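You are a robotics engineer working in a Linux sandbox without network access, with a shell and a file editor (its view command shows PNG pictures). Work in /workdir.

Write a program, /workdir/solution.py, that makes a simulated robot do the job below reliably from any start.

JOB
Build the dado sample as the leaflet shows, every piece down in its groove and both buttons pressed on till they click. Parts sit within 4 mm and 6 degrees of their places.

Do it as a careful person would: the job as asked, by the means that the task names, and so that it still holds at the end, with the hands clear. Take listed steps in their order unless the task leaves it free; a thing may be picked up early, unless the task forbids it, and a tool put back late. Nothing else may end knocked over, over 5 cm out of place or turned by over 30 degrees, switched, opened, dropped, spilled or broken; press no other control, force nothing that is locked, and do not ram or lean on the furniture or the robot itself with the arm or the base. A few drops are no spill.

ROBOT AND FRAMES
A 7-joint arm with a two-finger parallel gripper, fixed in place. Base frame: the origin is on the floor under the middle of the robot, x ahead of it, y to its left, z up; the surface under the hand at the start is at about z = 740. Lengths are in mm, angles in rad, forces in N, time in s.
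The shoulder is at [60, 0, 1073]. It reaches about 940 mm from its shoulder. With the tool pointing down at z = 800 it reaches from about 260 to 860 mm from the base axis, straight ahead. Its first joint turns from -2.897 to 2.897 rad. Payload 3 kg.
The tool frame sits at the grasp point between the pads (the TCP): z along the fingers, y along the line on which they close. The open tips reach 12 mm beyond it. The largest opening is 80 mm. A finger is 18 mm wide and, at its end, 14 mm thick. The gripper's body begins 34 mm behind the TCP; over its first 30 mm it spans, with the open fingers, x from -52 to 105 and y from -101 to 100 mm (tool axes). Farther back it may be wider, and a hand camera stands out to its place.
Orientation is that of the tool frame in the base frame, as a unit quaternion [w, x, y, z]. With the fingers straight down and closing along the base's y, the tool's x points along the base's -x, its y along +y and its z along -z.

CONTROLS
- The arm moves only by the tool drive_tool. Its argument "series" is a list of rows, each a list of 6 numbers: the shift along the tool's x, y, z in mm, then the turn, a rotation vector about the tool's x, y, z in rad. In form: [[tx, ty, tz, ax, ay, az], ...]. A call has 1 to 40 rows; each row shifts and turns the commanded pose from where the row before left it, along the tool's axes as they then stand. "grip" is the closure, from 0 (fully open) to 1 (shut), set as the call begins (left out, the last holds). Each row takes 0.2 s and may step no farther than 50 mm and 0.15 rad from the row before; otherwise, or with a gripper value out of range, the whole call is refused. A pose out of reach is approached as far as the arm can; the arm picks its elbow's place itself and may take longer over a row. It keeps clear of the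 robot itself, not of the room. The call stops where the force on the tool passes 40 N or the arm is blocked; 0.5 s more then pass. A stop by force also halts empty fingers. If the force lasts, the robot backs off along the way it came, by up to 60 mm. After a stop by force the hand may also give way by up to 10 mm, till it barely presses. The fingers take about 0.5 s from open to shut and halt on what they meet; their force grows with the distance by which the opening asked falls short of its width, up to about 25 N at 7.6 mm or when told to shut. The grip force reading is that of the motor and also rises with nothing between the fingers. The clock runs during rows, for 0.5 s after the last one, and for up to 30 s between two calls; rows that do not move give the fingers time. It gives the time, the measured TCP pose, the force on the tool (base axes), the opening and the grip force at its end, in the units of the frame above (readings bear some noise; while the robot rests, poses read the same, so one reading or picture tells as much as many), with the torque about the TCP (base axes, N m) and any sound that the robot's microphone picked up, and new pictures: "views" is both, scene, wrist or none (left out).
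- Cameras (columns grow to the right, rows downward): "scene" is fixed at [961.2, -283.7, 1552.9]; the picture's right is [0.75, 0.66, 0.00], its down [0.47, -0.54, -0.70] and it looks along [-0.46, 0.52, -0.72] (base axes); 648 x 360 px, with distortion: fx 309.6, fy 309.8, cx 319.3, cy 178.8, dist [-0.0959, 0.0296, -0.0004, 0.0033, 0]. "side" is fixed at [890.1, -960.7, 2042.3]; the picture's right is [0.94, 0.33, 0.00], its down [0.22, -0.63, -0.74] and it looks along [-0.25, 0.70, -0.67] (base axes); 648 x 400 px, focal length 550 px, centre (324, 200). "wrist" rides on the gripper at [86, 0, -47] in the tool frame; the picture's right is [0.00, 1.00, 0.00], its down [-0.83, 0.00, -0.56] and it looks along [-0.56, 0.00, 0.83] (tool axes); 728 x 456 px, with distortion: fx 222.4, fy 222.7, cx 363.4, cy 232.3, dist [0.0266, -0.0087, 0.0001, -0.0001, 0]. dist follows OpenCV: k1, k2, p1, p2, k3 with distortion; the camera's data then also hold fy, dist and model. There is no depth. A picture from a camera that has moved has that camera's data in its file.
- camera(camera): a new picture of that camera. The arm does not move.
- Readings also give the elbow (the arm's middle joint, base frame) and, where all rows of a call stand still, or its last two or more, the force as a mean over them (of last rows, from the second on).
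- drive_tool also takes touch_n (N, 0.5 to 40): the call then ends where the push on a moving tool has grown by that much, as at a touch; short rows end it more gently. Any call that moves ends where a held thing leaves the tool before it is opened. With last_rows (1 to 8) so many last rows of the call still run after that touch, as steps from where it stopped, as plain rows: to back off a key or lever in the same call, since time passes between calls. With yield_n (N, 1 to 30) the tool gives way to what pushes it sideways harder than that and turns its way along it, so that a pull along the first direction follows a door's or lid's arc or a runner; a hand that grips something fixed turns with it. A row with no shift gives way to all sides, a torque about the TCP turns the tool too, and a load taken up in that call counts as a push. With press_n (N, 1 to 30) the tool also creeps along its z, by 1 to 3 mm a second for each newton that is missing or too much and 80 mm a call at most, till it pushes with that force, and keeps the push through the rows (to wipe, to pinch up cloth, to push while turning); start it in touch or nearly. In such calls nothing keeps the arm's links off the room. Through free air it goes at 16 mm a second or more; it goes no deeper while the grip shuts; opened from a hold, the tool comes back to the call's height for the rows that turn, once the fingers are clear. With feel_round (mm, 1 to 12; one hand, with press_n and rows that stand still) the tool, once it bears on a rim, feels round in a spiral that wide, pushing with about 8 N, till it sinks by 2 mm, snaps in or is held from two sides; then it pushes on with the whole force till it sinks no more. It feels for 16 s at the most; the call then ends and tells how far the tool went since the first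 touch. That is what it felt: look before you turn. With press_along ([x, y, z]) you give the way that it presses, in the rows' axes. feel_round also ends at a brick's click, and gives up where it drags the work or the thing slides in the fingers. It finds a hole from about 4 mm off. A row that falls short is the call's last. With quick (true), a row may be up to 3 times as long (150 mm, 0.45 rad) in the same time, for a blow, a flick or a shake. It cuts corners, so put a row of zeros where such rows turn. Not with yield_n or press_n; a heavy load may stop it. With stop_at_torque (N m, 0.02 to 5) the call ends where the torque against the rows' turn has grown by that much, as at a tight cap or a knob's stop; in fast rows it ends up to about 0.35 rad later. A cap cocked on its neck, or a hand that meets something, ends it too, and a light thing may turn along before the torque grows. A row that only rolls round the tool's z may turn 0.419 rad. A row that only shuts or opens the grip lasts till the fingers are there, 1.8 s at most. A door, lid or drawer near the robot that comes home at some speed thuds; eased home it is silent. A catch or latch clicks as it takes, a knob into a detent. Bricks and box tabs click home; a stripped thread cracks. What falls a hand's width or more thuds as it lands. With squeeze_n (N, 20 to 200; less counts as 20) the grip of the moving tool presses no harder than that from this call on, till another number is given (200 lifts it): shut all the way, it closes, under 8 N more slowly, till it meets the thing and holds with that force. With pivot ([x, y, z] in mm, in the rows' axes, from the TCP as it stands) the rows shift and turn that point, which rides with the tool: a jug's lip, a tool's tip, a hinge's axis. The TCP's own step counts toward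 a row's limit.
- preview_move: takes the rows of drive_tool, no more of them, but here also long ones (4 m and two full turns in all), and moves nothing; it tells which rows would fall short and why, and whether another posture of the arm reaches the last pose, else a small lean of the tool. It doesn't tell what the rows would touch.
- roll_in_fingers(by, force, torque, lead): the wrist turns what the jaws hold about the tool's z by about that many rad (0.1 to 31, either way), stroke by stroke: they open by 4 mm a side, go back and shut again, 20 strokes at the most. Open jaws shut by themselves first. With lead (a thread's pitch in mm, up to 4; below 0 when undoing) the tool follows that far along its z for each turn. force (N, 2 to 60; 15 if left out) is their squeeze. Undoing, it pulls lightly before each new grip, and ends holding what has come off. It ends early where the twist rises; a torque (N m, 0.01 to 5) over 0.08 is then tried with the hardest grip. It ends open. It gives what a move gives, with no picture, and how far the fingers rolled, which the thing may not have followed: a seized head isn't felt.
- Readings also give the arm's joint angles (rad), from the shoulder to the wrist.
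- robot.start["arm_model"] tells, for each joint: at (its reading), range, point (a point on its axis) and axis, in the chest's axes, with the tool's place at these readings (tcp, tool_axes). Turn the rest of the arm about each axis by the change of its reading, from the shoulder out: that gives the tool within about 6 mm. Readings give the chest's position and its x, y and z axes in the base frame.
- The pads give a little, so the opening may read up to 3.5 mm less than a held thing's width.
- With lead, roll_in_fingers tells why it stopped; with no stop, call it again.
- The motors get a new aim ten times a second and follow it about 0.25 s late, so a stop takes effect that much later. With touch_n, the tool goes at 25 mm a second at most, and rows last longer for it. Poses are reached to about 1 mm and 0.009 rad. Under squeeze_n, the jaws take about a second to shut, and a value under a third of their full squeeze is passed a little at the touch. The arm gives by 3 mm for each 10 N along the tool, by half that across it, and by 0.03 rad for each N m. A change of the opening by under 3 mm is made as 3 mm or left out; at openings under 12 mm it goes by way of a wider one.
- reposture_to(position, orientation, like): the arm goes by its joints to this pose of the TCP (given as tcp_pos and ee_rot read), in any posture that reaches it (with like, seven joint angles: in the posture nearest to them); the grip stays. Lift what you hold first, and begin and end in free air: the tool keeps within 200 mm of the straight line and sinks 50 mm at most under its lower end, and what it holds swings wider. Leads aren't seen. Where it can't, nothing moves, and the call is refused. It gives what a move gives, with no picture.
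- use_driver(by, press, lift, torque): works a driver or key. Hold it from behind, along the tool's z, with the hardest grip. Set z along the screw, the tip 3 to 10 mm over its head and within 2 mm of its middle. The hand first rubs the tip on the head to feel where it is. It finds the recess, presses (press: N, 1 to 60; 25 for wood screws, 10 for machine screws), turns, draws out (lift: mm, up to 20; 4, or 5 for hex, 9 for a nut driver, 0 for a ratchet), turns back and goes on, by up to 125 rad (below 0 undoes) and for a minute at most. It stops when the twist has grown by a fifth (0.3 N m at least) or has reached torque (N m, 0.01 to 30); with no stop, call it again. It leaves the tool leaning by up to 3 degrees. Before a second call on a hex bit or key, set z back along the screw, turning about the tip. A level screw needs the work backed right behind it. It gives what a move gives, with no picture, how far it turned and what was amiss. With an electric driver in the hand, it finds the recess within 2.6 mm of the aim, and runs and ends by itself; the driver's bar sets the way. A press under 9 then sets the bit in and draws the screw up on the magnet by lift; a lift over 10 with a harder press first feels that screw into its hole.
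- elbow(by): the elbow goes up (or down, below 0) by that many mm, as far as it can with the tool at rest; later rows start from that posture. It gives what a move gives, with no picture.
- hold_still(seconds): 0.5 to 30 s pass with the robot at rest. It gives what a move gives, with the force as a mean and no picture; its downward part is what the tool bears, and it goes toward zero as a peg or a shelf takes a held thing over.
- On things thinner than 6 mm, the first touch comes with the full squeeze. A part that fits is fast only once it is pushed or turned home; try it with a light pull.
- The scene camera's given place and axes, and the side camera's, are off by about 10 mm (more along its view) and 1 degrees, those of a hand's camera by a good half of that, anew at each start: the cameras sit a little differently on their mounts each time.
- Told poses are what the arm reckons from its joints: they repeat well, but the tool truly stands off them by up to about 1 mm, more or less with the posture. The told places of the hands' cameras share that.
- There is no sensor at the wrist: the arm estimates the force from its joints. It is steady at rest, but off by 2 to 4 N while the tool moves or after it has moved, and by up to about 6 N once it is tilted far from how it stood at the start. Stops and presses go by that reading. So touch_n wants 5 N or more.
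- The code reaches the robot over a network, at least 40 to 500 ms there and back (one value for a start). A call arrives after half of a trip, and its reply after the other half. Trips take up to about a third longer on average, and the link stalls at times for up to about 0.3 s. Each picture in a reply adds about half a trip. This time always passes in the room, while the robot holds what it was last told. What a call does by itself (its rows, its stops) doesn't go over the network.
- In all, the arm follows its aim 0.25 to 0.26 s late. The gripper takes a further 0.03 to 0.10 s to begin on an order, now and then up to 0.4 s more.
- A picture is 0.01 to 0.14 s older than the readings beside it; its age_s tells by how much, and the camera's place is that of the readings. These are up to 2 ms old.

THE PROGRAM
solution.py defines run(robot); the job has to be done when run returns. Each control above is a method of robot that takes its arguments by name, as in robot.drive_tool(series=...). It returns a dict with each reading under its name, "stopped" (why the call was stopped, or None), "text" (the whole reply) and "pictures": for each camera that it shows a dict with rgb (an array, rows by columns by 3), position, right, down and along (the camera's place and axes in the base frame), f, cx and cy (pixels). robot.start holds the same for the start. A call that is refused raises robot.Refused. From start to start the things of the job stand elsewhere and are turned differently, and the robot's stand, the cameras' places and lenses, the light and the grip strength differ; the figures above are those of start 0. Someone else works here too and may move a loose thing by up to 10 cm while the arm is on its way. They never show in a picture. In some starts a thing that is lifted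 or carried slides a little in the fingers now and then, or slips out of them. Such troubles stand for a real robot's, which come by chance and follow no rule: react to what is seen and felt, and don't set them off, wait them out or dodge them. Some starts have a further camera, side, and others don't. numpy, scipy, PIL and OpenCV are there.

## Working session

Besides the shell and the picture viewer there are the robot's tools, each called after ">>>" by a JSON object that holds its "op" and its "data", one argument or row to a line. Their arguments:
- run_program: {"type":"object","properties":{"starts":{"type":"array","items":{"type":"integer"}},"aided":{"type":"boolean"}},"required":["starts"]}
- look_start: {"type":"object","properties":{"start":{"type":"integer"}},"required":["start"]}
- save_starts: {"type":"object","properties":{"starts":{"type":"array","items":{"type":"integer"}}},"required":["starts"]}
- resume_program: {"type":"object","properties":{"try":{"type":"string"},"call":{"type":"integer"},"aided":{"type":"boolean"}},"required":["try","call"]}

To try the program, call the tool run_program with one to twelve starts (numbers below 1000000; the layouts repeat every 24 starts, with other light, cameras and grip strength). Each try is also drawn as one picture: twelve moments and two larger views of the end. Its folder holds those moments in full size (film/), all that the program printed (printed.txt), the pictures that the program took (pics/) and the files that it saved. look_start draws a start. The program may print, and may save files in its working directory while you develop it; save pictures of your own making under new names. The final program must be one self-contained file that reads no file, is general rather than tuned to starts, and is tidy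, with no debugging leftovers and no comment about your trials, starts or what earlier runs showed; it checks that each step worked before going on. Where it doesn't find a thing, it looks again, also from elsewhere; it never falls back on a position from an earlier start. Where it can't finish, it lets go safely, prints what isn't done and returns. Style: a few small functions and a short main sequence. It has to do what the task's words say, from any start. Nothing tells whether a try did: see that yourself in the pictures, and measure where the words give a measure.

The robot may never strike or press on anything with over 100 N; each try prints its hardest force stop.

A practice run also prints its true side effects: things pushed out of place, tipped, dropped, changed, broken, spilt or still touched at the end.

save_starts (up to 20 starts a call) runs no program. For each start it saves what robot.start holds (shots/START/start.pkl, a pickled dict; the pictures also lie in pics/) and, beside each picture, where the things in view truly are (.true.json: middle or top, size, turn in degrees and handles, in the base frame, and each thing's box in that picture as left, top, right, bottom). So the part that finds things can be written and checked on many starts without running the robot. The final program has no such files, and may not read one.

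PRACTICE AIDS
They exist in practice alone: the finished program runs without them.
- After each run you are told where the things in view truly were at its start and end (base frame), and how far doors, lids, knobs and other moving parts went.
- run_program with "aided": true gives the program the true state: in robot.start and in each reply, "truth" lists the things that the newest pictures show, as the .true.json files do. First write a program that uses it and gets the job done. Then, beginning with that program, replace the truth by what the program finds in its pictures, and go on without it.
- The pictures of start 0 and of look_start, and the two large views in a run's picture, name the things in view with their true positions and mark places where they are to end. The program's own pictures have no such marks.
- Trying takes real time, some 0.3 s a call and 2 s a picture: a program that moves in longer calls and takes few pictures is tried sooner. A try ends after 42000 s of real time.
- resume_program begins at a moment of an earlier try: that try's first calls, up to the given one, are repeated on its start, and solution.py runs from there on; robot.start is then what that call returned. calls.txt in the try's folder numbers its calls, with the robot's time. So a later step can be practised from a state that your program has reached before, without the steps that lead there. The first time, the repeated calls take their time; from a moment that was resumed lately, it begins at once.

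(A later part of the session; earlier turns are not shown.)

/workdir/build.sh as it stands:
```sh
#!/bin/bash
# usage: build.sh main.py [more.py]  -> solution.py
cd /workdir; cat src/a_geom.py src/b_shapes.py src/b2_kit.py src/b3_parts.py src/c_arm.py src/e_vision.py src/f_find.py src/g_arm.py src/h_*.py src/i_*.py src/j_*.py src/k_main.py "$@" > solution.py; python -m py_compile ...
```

```bash
cd /workdir && cat src/j_work.py src/k_main.py
```

```text
# ---------------------------------------------------------------- looking round

SURVEY = [(0, -90, 6, 90), (-360, -80, 18, 90), (-340, -20, 7, 0), (-100, -80, 16, -90), (130, -20, 32, 90),
          (340, -20, 7, 180), (360, -80, 18, 90)]  # x and y of what is looked at, the camera's lean and its bearing
OTHER_VIEWS = sorted(itertools.product((0, 15, -15, 30), (0, 30, -30, 60, -60, 100, -100, 140, -140, 180), (0, 50, 100, 180)),
                     key=lambda change: np.abs(change) @ (2, 1, 0.7))
STORE = {SKIRTING: -92, SHOE: -136, TOP_RAIL: -184, CHAIR_RAIL: -238.5}
UNSEEN = Boxes.of([(*TABLE_SPAN[:4], 0, 260)])


class Trouble(Exception):
    """Something didn't go as planned."""


def demand(condition, complaint):
    if not condition:
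        raise Trouble(complaint)


def bearing_of(way):
    return np.degrees(np.arctan2(way[1], way[0]))


class Scout:
    """Takes the hand's camera round and keeps the bench's account of things true."""

    def __init__(self, robot):
        self.arm, self.held, self.grasp = Arm(robot), None, None
        pictures = [Picture(data, self.arm.pose, 80) for data in robot.start["pictures"].values()]
        self.bench = Bench(spot_board(pictures)[0], pictures)

    def hazards(self):
        """All that stands about, with much, little and no room round each loose part in case it has been moved."""
        loose = [apply(part.pose, part.kind.shape.corners) for part in self.bench.loose(self.held)]
        return [Boxes.join([self.bench.boxes(self.held),
                            Boxes.of([np.c_[corners.min(0) - (room, room, 0), corners.max(0) + (room, room, 0)] for corners in loose if room])])
                for room in (90, 30, 0)]

    def aim(self, target, lean, bearing, distance, hazards, hiders=NOTHING):
        """Points the camera at a target from about that side, or from as near to that as the arm can get."""
        arm = self.arm
        for boxes, (tip, turn, further) in itertools.product((hiders, NOTHING), OTHER_VIEWS):
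            tool = arm.looking(target, lean + tip, bearing + turn, distance + further)
            hand = hand_boxes(80).at(tool)
            if min(hand.gap(hazards[0]), hand.gap(ROBOT_FOOT)) < 25 or boxes.hides(apply(tool, arm.camera[:3, 3]), target[None])[0]:
                continue
            if arm.joints.strain(arm.joints.posture(tool)) < 0.7 and arm.travel(tool, hazards):
                return True
        return False

    def survey(self, turn=0):
        """Pictures of the whole table from well above it."""
        kit = self.bench.kit
        hazards = [UNSEEN.at(kit).grown(-less) for less in (0, 70)] + self.hazards() * bool(self.bench.parts)
        self.arm.grip(80)
        pictures = [self.arm.picture() for x, y, lean, bearing in SURVEY
                    if self.aim(apply(kit, (x, y, 0)), lean, bearing + turn + bearing_of(kit[:3, 0]), 430, hazards)]
        demand(len(pictures) > 2, "the arm can't get round the table")
        return pictures

    def find_kit(self):
        """Finds the board, and from its edges how the camera really sits. Gives the pictures that this took."""
        for turn in (0, 25, -25):
            pictures = self.survey(turn)
            rough = spot_board(pictures)[0]
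            mount, kit, merit = max((calibrate(pictures, rough @ frame(y * Y)) for y in (-15, 0, 15)), key=lambda fit: fit[2])
            self.bench = Bench(kit, pictures)
            LOG(self, 'kit', None, None, len(pictures), '%.2f' % merit, delta(np.eye(4), mount), delta(rough, kit))
            if merit > 0.2:
                self.arm.mount = mount
                for picture in pictures:
                    picture.pose = picture.pose @ mount
                return pictures
        raise Trouble("the board isn't to be seen")

    def take_stock(self):
        """Finds the leaflet and the parts, long ones first, and has a closer look at those that don't show well."""
        pictures, doubtful = self.find_kit(), []
        bench = self.bench
        bench.parts = [Part(BEADBOARD, bench.kit @ frame((x, y, 0))) for x in (-RACK_X, RACK_X) for y in RACK_YS]
        for kind in (LEAFLET, CHAIR_RAIL, SKIRTING, TOP_RAIL, SHOE, POST, POST, PLINTH, PLINTH, BUTTON, BUTTON):
            part = Part(kind, bench.kit @ frame(STORE[kind] * Y) if kind in STORE else None)
            (sure, part.pose), part.pictures = search(bench, part, pictures, bench.spots(kind), 4), pictures
            bench.parts.append(part)
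            if sure < LIKELY + 0.3 and kind is not LEAFLET:
                doubtful.append(part)
            LOG(self, 'stock', None, part, '%.1f' % sure, where(self, kind, part.pose))
        LOG(self, 'survey', pictures, None)
        self.locate_all(doubtful)

    def locate_all(self, parts):
        """Parts that aren't found now are looked for again when they are needed."""
        for part in parts:
            try:
                self.locate(part)
            except Trouble as trouble:
                print("Going on:", trouble)

    def check(self, parts, pictures):
        """Locates those of the parts that these pictures don't show where they are thought to be."""
        self.locate_all([part for part in parts if part.pose is None
                         or judged(self.bench, part, part.pose, Clues(self.bench, part, pictures))[0] < LIKELY])

    def look(self, near_base=False):
        """A picture whose place has been set right by the kit's edges in it, and the tool's place with it."""
        picture, bench = self.arm.picture(), self.bench
        if self.held:
            self.held.pose = picture.tool @ self.grasp
        self.arm.drift = bench.register(picture, near_base, self.held)
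        picture.move(self.arm.drift)
        if self.held:
            self.held.pose = picture.tool @ self.grasp
        return picture

    def locate(self, part):
        """Finds the part from close by and from three sides, looking further afield if it has gone."""
        bench, distance = self.bench, 150 + 0.35 * part.kind.shape.size.max()
        self.arm.grip(80)
        for turn in (0, 25, -25, 40):
            if part.pose is None:
                seek(bench, part, self.survey(turn))
                LOG(self, 'sought', None, part, '%.1f' % bench.sure, where(self, part.kind, part.pose))
            thought, was, spots = part.pose, part.middle, bench.spots(part.kind)
            part.pictures = [self.look() for side in (-70, 0, 70)
                             if self.aim(was, 25, bearing_of(was) + side + turn, distance, self.hazards(), bench.boxes(part))]
            near = spots[np.linalg.norm((spots - was)[:, :2], axis=1) < 170]
            sure, part.pose = search(bench, part, part.pictures, near, 3) if part.pictures else (0, part.pose)
            LOG(self, 'locate', part.pictures, part, '%.1f' % sure, where(self, part.kind, part.pose), 'moved %.1f' % np.linalg.norm(part.middle - was))
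            unmoved = turn == 0 and part.kind.same(part.pose, thought, 6, 30)
            if sure < LIKELY - 0.3 * unmoved:
                part.pose = None
            elif np.linalg.norm(part.middle - was) < 40:
                part.pose, part.checked = part.kind.unrolled(part.pose), part.checked + 1
                return
        raise Trouble(f"a {part.kind.name} isn't to be found")

    def make_sure(self, part):
        """Locates a part that is lost, or that looks much the same either way up and hasn't been seen from close by."""
        if part.pose is None or part.kind in (PLINTH, CHAIR_RAIL, BUTTON) and not part.checked:
            self.locate(part)

    def look_at_held(self, near_base, slack=0.35):
        """Finds how the part sits between the pads. False if it doesn't show."""
        picture, part = self.look(near_base), self.held
        merit, pose = in_hand(self.bench, part, picture, slack)
        change = delta(np.eye(4), inv(picture.tool) @ pose @ inv(self.grasp))  # DEV
        if merit > 0.22:
            part.pose, self.grasp = pose, inv(picture.tool) @ pose
        LOG(self, 'held', picture, part, '%.2f' % merit, change, self.bench.note, 'base %.2f' % self.bench.merit, delta(np.eye(4), self.bench.own), delta(picture.tool, self.arm.told))
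        return merit > 0.22

    def find_base(self):
        """Looks whether the base is still where it was."""
        bench = self.bench
        for distance in (420, 260):
            if self.aim(apply(bench.base, 30 * Z), 25, bearing_of(bench.base[:3, 1]), distance, self.hazards()):
                self.look(True)
                LOG(self, 'base', None, None, '%.2f' % bench.merit, delta(bench.kit, bench.base))


# ---------------------------------------------------------------- the work

PECKS = [(0.5 * k ** 0.5 * np.sin(2.4 * k), 0.5 * k ** 0.5 * np.cos(2.4 * k), 0) for k in (0, *range(2, 18))]  # a sunflower


def squared(grasp, planned):
    """The part's pose in the hand once the pads have centred it and laid it flat."""
    off = grasp @ inv(planned)
    return frame(off[:3, 3] * (1, 0, 1), rotvec(off) * Y) @ planned


class Builder(Scout):
    """Moves the parts."""

    def go(self, tool):
        load = self.held.kind.shape.bulk.at(self.grasp) if self.held else NOTHING
        hazards = self.hazards() + [self.bench.boxes(self.held).grown(-10)]
        demand(self.arm.travel(tool, hazards, load), self.arm.reply["stopped"] or "there is no way for the arm")

    def lower(self, by, force=6):
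        """Goes straight down, till something is touched at the latest."""
        steps = between(self.arm.pose, shifted(self.arm.pose, -by * Z), 1.5)
        self.arm.drive(steps[:4] + steps[4:-7:3] + steps[4:][-7:], touch_n=force)
        self.check_hold()

    def check_hold(self):
        demand(not self.held or self.arm.opening > self.held.kind.shape.size.min() - 4, "a part has left the fingers")

    def clearance(self, part, tool):
        """How far the tool has to be raised for the fingers to be well above the part."""
        return max(45, part.boxes.corners()[:, 2].max() + 20 - finger_boxes(40).at(tool).corners()[:, 2].min())

    def hover(self, part, move):
        """Goes over the part and looks again. False if it isn't as the move takes it to be."""
        planned, tool = part.pose, part.pose @ move.like @ move.hold.tool
        self.go(shifted(tool, self.clearance(part, tool) * Z))
        picture = self.look()
        _, pose = fitted(self.bench, part, planned, [*part.pictures, picture], (6, 4, 3, 2, 1.5))
        near = shown(part.kind.shape, pose, [picture], self.bench.boxes(part))
        LOG(self, 'hover', picture, part, '%.2f %.2f' % (_, near), delta(planned, pose))
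        if near < 0.25 / 3 ** part.checked - 0.01:
            self.locate(part)
            return False
        part.pose, part.pictures = pose, [*part.pictures, picture]
        return part.kind.same(pose, planned, 5)

    def pick(self, part, move):
        arm, hold = self.arm, move.hold
        part.pose = part.pose @ move.like
        tool = part.pose @ hold.tool
        part.misses.append(tool)
        arm.grip(room_for(tool, hold.width, self.bench.boxes(part))[0])
        along_pads = unit(Z - tool[2, 1] * tool[:3, 1])
        arm.settle(shifted(tool, (self.clearance(part, tool) - 12) * along_pads), within=0.6)
        arm.drive([*between(arm.pose, tool), tool], touch_n=6)
        LOG(self, 'down', None, part, delta(tool, arm.pose), arm.reply['stopped'], '%.1f' % arm.opening)
        demand(apart(arm.pose, tool)[0] < 2.5, f"the fingers don't get round the {part.kind.name}")
        arm.grip(0)
        LOG(self, 'grip', None, part, delta(tool, arm.pose), '%.1f' % arm.opening, arm.reply['gripper_force'])
        thickness = part.kind.shape.size[np.abs(hold.tool[:3, 1]).argmax()]
        demand(thickness - 4.5 < arm.opening < hold.width + 2.5, f"the fingers have missed the {part.kind.name}")
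        part.pictures, part.misses = [], []
        self.held, self.grasp = part, squared(inv(arm.pose) @ part.pose, inv(hold.tool))
        demand(arm.rise(30), f"the {part.kind.name} doesn't come up")

    def underside(self, place):
        """The corners, in the tool's frame, that the held part stands on at that place."""
        corners = self.held.kind.shape.corners
        heights = apply(place, corners)[:, 2]
        return apply(self.grasp, corners[heights < heights.min() + 1])

    def heights(self, place):
        """How far these corners are above that place."""
        corners = self.underside(place)
        return (apply(self.arm.pose, corners) - apply(place @ inv(self.grasp), corners))[:, 2]

    def come_over(self, place, height, within):
        self.arm.settle(shifted(place, height * Z) @ inv(self.grasp), self.underside(place), within)

    def carry(self, place, height, near_base):
        self.go(shifted(place, height * Z) @ inv(self.grasp))
        self.check_hold()
        shows = self.look_at_held(near_base, 0.8)
        hand = hand_boxes(self.arm.opening).at(place @ inv(self.grasp))
        demand((shows or self.held.kind is BUTTON or not near_base) and hand.gap(self.bench.boxes(self.held)) > -2.5,
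               f"the {self.held.kind.name} has slid too far in the fingers")

    def put_down(self, place):
        """Puts the held part on a rest. One where that fails stays among the snags."""
        self.bench.snags.append(self.held.kind.shape.bulk.at(place).grown(15))
        self.carry(place, 25, False)
        self.come_over(place, 10, 0.6)
        self.lower(self.heights(place).min() + 6)
        LOG(self, 'floor', None, self.held, delta(place, self.arm.pose @ self.grasp), bool(self.arm.reply['stopped']))
        demand(self.heights(place).min() < 9, f"the {self.held.kind.name} doesn't get down to its rest")
        self.bench.snags.pop()
        self.let_go()

    def enter(self, seat, mouth, stop, pecks):
        """Takes the held part through a mouth down to a stop (heights above its seat) by small tries. Gives the one that went."""
        arm, part, base = self.arm, self.held, self.bench
        for peck in pecks:
            height = self.heights(base.base @ seat).min()
            if height < mouth + 6:
                arm.drive([shifted(arm.pose, (mouth + 9 - height) * Z)])
                self.look_at_held(True)
            place = base.base @ seat
            self.lower(self.heights(place).min() - mouth - 4)
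            self.come_over(place @ frame(peck), mouth + 2.5, 0.25)
            before = delta(place, arm.pose @ self.grasp)  # DEV
            self.lower(mouth + 2.5 - (stop or -4))
            touched = arm.reply['stopped']  # DEV
            if part.kind.long:
                self.look_at_held(True)
            LOG(self, 'peck', None, part, mouth, np.round(peck[:2], 1), before, '->', delta(place, arm.pose @ self.grasp), '%.1f' % self.heights(place).max(), bool(touched))
            if self.heights(place).max() < min(stop + 6 if stop else 10, mouth - 2.5):
                return peck
        raise Trouble(f"the {part.kind.name} doesn't go in")

    def insert(self, place, mouths):
        """Carries the held part over its place on the base, takes it down through the mouths above that, and lets go."""
        seat, pecks = inv(self.bench.base) @ place, PECKS
        self.carry(place, mouths[0] + 22, True)
        for mouth, stop in zip(mouths, [mouth + 5 for mouth in mouths[1:]] + [0]):
            went = self.enter(seat, mouth, stop, pecks)
            pecks = sorted(PECKS, key=lambda peck: peck != went)
        lever = (self.arm.pose[:3, 3] - place[:3, 3]) @ place[:3, 0]
        if abs(lever) > 30:  # draws a rail's far end off the groove's rim, should it ride there
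            self.arm.drive([shifted(self.arm.pose, np.sign(lever) * by * place[:3, 0] + 0.5 * Z) for by in (1, 2, 2, 0.8, 0.8)])
        self.let_go()

    def let_go(self):
        arm, part = self.arm, self.held
        part.pose, part.checked, self.held = arm.pose @ self.grasp, 0, None
        arm.grip(room_for(arm.pose, arm.opening + 0.5, self.bench.boxes(part))[0])
        arm.rise(self.clearance(part, arm.pose))

    def shove(self, shove):
        """Slides a part that the fingers can't get round, by pushing it or with the fingertips pressed on it."""
        arm = self.arm
        arm.grip(shove.opening)
        self.go(shifted(shove.tool, 45 * Z))
        self.look()
        arm.settle(shifted(shove.tool, 12 * Z), within=0.6)
        arm.drive(between(arm.pose, shifted(shove.tool, -shove.press * Z), 1), touch_n=6)
        force = dict(press_n=shove.press, press_along=(-arm.pose[2, :3]).tolist()) if shove.press else dict(touch_n=12)
        arm.drive(between(arm.pose, shifted(arm.pose, shove.shift), 2), **force)
        LOG(self, 'shove', None, None, shove.press, shove.shift, delta(shove.tool, arm.pose), arm.reply['stopped'])
        arm.drive([shifted(arm.pose, 4 * (Z if shove.press else -unit(shove.shift)))])
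        arm.rise(50)

    def rake(self, stroke):
        """Slides a part that is beyond the hand's reach with the far end of the held rail, and puts the rail down."""
        arm = self.arm
        self.carry(stroke.place, 25, False)
        self.come_over(stroke.place, 0, 1)
        LOG(self, 'set', self.look(), self.held, delta(stroke.place, arm.pose @ self.grasp), arm.reply['stopped'])
        arm.drive(between(arm.pose, shifted(arm.pose, stroke.shift), 4), touch_n=12)
        LOG(self, 'rake', self.look(), self.held, stroke.shift, delta(stroke.place, arm.pose @ self.grasp), arm.reply['stopped'])
        arm.drive([shifted(arm.pose, -8 * unit(stroke.shift))])
        self.check_hold()
        self.set_down()

    def dislodge(self, part, planner, goals, rests):
        """Shifts a part that can't be taken where it lies: with a shove, in an askew hold, or with the top rail as a rake."""
        shove, askew = planner.first_shove(goals, rests), planner.askew_holds()
        if shove:
            self.shove(shove)
            part.pose = shifted(part.pose, 0.8 * shove.shift)
        elif not (askew and self.park(part, pinned=(part,), holds=askew)):
            stroke = next((stroke for stroke in planner.strokes(goals, rests)
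                           if self.take(stroke.rake, [(stroke.place, 0)], pinned=(part,), holds=[stroke.hold])), None)
            demand(stroke, f"there is no way to take the {part.kind.name}")
            self.rake(stroke)
            part.pose = shifted(part.pose, 0.8 * stroke.shift)
        self.locate(part)

    def park(self, part, keep_clear=NOTHING, pinned=(), holds=()):
        """Puts a part aside, the same way up, and outside the room before the base if it can. False if there is no way."""
        self.make_sure(part)
        rests = [(rest, cost + extra) for room, extra in ((WORK_ROOM.at(self.bench.kit), 0), (NOTHING, 0 if holds else 8))
                 for rest, cost in rests_for(self.bench, part, Boxes.join([keep_clear, room])) if rest[2, :3] @ part.pose[2, :3] > 0.7]
        move = self.take(part, rests, 0, keep_clear, pinned, holds)
        if move:
            self.put_down(move.place)
        return bool(move)

    def take(self, part, goals, mouth=0, keep_clear=NOTHING, pinned=(), holds=()):
        """Picks a part up so that it can go to one of the goals, and gives that move.

        It goes by way of rests if need be, and moves aside what is in the way, but for the pinned.
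        """
        bench, stuck = self.bench, []
        for _ in range(14):
            self.make_sure(part)
            planner = Planner(self.arm.joints, bench, part, bench.loose(part, *pinned, *stuck), mouth, holds)
            rests = rests_for(bench, part, keep_clear)
            move = planner.first_move(part.pose, goals, rests)
            LOG(self, 'plan', None, part, move and plan_words(self, part, move))
            if not move and pinned:
                return None
            if not move and not part.checked:
                self.locate(part)
            elif not move:
                self.dislodge(part, planner, goals, rests)
            elif move.blockers:
                if not self.park(move.blockers[0], Boxes.join([keep_clear, move.room.grown(15)]), (*pinned, part)):
                    stuck.append(move.blockers[0])
            elif self.hover(part, move):
                self.pick(part, move)
                if move.last:
                    return move
                self.put_down(move.place)
        raise Trouble(f"the {part.kind.name} doesn't get to its place")

    def remote(self, part):
        """Whether a small part lies where the work will bar the way to it, or a button at arm's length."""
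        return part.pose is not None and (part.kind in (PLINTH, BUTTON) and BEHIND.at(self.bench.kit).hides(TABLE_Z * Z, part.middle[None])[0]
                                          or part.kind is BUTTON and np.linalg.norm(part.middle[:2]) > 820)

    def fetch(self, part):
        """Brings such a part to the front before the work begins."""
        for _ in range(3):
            if self.remote(part):
                try:
                    self.park(part)
                except Trouble as trouble:
                    print("Trying again:", trouble)
                    self.recover()

    def set_down(self):
        """Puts the held part on a rest, or else on whatever is under it."""
        arm, part = self.arm, self.held
        for _ in range(3):
            if self.held and arm.opening > 5:
                arm.rise(30)
                planner = Planner(arm.joints, self.bench, part, holds=[Hold(inv(self.grasp), arm.opening, 0)])
                rest = planner.best_rest(rests_for(self.bench, part))
                with contextlib.suppress(Trouble):
                    demand(rest is not None, "there is no rest")
                    self.put_down(rest)
        if self.held and arm.opening > 5:
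            arm.drive(between(arm.pose, shifted(arm.pose, -400 * Z)), touch_n=6)
            self.let_go()

    def recover(self):
        """Gets the hand free after some trouble, and finds what it has lost."""
        self.set_down()
        lost, self.held = self.held, None
        self.arm.grip(max(self.arm.opening, 20))
        self.arm.rise(60)
        if lost:
            self.seek_dropped(lost)

    def seek_dropped(self, part):
        """Finds where a part has landed, looking first under the hand, and whatever it has knocked away."""
        bench, part.pose, part.checked = self.bench, self.arm.pose @ self.grasp, 0
        floor = ground(bench.boxes(part), part.middle[None])[0]
        part.pose = shifted(part.pose, (floor - part.boxes.corners()[:, 2].min()) * Z)
        near = [other for other in bench.loose(part) if other.boxes.gap(part.boxes, 130) < 130]
        self.locate_all([part])
        self.check(near, part.pictures)

    def stand_up(self, button):
        """Turns a button that lies on its head or its side onto its foot."""
        for _ in range(5):
            if not button.checked:
                self.locate(button)
            if button.pose[2, 2] > 0.8:
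                return
            self.put_down(self.take(button, next_faces(self.bench, button)).place)
        raise Trouble("a button won't stand up")

    def press(self, home, clicks):
        """Presses a button on with the shut fingers, harder each time, till there has been one more click."""
        arm, top = self.arm, apply(home, BUTTON.shape.size[2] * Z)
        tools = [tips_at(top, turned(Z, bearing_of(home[:3, 0]) + yaw) @ turned(Y, 180 + lean), 0)
                 for yaw in range(0, 360, 90) for lean in (0, 12, -12, 24, -24)]
        tool = min(tools, key=lambda T: arm.joints.strain(arm.joints.posture(shifted(T, 45 * Z))) + 40 * T[2, 2] + apart(T, arm.pose)[1] / 200)
        arm.grip(0)
        self.go(shifted(tool, 25 * Z))
        for force in (15, 26, 40):
            if arm.clicks == clicks:
                arm.settle(shifted(tool, 10 * Z), within=0.6)
                arm.drive(between(arm.pose, shifted(tool, -29 * Z), 1.1), touch_n=force)
                LOG(self, 'press', None, None, force, delta(tool, arm.pose), arm.reply['ft_force'], arm.reply.get('heard'))
                arm.rise(12)
        arm.rise(45)
        demand(arm.clicks > clicks, "a button doesn't click")

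    def sits(self, part, home):
        """Whether the part is seen to be down in its place, rather than riding on a rim with one end or both."""
        bench, shape = self.bench, part.kind.shape
        for side in (None, 0, 35, -35)[int(part.kind.long):]:
            if side is not None:
                self.aim(part.middle, 50, bearing_of(bench.base[:3, 1]) + side, 150 + shape.size[0] / 5, self.hazards())
            picture, hiders, fits = self.look(True), bench.boxes(part), []
            for up, tip, roll in [(0, 0, 0), (4, 1, 0), (4, -1, 0), (8, 0, 0)] + [(2.5, 0, 0.37), (2.5, 0, -0.37)] * (part.kind is SHOE):
                pose = home @ frame(up * Z, (roll, tip * 8 / max(shape.size[0], 200), 0))
                pose = align([(shape, pose)], [picture], hiders, frame(part.middle), [0.7] * 3 + [0.01] * 3, (5, 4, 3, 2, 1.5)) @ pose
                fits.append((shown(shape, pose, [picture], hiders) - 0.004 * up, pose))
            merit, pose = max(fits, key=lambda fit: fit[0])
            LOG(self, 'after', picture, part, side, '%.2f' % merit, delta(home, pose), *('%.2f' % fit[0] for fit in fits), 'base %.2f' % bench.merit, delta(bench.kit, bench.base))
            if merit > 0.3 and part.kind.down_in(pose, home):
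                return True
        return False

    def fit(self, kind, foot, mouths):
        """One step of the leaflet."""
        bench, clicks = self.bench, self.arm.clicks

        def home():
            return bench.base @ frame(foot)
        part = min((p for p in bench.parts if p.kind is kind and not p.seated),
                   key=lambda p: 1e4 if p.pose is None else np.linalg.norm(p.middle - home()[:3, 3]))
        for attempt in range(9):
            try:
                if attempt in (3, 6):
                    self.check([p for p in bench.parts if p.kind is not LEAFLET and not p.seated], self.survey())
                if attempt:
                    self.find_base()
                    self.locate(part)
                if not attempt or not kind.down_in(part.pose, home() @ frame(2.5 * (kind is BUTTON) * Z)):
                    if kind is BUTTON:
                        self.stand_up(part)
                    self.insert(self.take(part, [(home() @ like, 0) for like in kind.alike], mouths[0]).place, mouths)
                    demand(kind is BUTTON or self.sits(part, min((home() @ like for like in kind.alike), key=lambda T: apart(T, part.pose)[1])),
                           f"the {kind.name} doesn't sit in its place")
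                if kind is BUTTON:
                    self.press(home(), clicks)
                part.pose, part.seated = home(), True
                return
            except Trouble as trouble:
                print("Trying again:", trouble)
                self.recover()
        raise Trouble(f"the {kind.name} can't be fitted")


def run(robot):
    builder, to_do = Builder(robot), list(STEPS)
    try:
        builder.take_stock()
        for part in builder.bench.parts:
            builder.fetch(part)
        while to_do:
            builder.fit(*to_do[0])
            to_do.pop(0)
        print("The sample is built and both buttons have clicked.")
    except Exception as trouble:
        print(f"Giving up, as {trouble}. Not fitted:", ", ".join(kind.name for kind, _, _ in to_do))
        __import__('traceback').print_exc(limit=-4, file=__import__('sys').stdout)  # DEV
        builder.set_down()
    builder.arm.rise(80)
    builder.arm.grip(80)
```

```bash
cd /workdir && cat f1.txt | tail -n 14; tail -n 14 f2.txt; pgrep -fa fake.py
```

```text
== 0 seated 18 calls 748 44s OK
== 1 seated 18 calls 719 28s shove chair|OK
== 2 seated 18 calls 741 28s OK
== 3 seated 18 calls 759 26s OK
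== 4 seated 18 calls 785 40s OK|SHORT
== 5 seated 18 calls 700 31s OK
== 6 seated 18 calls 765 36s OK
== 7 seated 18 calls 726 28s OK
== 8 seated 18 calls 893 67s OK
== 9 seated 18 calls 784 33s OK
== 10 seated 18 calls 790 37s OK
== 12 seated 18 calls 749 40s OK
== 13 seated 18 calls 899 39s shove chair|OK
== 14 seated 18 calls 753 28s OK
== 15 seated 18 calls 782 32s OK
== 16 seated 18 calls 785 32s OK
== 17 seated 18 calls 878 39s OK
== 18 seated 18 calls 755 36s OK
== 19 seated 18 calls 792 30s OK
== 20 seated 18 calls 702 28s OK
== 21 seated 18 calls 781 54s OK
== 22 seated 18 calls 758 30s OK
== 23 seated 18 calls 703 42s OK
```

```bash
cd /workdir && export OMP_NUM_THREADS=1 && cat t67.py | head -40; timeout 500 python t67.py 040_start54 2>&1 | tail -n 12
```

```text
# in_hand regression
from rec import *
import collections
rng=np.random.default_rng(1);st=collections.defaultdict(lambda:np.zeros(3,int))
for run in sys.argv[1:]:
    R=records(run)
    for k,r in enumerate(R):
        if r['tag']!='held' or R[k-1]['tag']=='held': continue
        p,b,part=unpack(r);T=part.pose.copy();key=part.kind.name[:4]
        def off(pose): return np.linalg.norm(apply(pose,part.kind.shape.corners)-apply(T,part.kind.shape.corners),axis=1).max()
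        m,pose=in_hand(b,part,p,.8)
        if m==0: continue
        st[key][0]+=1
        if off(pose)>1.5 and m>.22: print('  ',run[4:],k,key,'%.2f moved %.1f'%(m,off(pose)),b.note);st[key][1]+=1;T=pose
        part.pose=shifted(p.tool@frame((rng.normal(0,.5),0,0),rng.normal(0,.01)*Y)@inv(p.tool)@T,rng.uniform(3,14)*Z)
        m,pose=in_hand(b,part,p,.8)
        st[key][2]+=off(pose)>2
print({k:v.tolist() for k,v in st.items()})
{'top ': [2, 0, 0], 'shoe': [1, 0, 1], 'skir': [1, 0, 0], 'post': [2, 0, 0], 'bead': [10, 0, 2], 'plin': [4, 0, 0], 'chai': [1, 0, 0], 'butt': [2, 0, 0]}
```

```bash
cd /workdir && ./build.sh devlog.py tmain.py && grep -c "" solution.py && grep -n "LIMIT" solution.py | head; tail -n 30 solution.py; tail -n 1 f1.txt
```

```text
2051
2046:        for step in STEPS[done:done + globals().get('LIMIT', 99)]:
                    self.robot.camera(camera='scene')
                    self.n += 1
                r.pop('stops so far', 0)
                if {a for a in r if 'in row' not in a} - KEYS:
                    CALLS.append('   keys %s' % {a: r[a] for a in set(r) - KEYS if a not in ('pictures', 'text') and KEYS})
                    KEYS.update(set(r) - {'sound', 'sounds', 'heard'})
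            return r
        return call


CALLS, STOPS, KEYS = [], [], set()


real_run = run


def run(robot):
    try:
        if 'begin' not in globals():
            return real_run(Spy(robot))
        builder = begin(Spy(robot))
        done = sum(p.seated for p in builder.bench.parts)
        for part in builder.bench.parts * (not done):
            builder.fetch(part)
        for step in STEPS[done:done + globals().get('LIMIT', 99)]:
            builder.fit(*step)
        print('RESULT done')
    finally:
        SAVE()
        open('calls.log', 'w').write('\n'.join(CALLS))
== 11 seated 18 calls 962 43s OK
```

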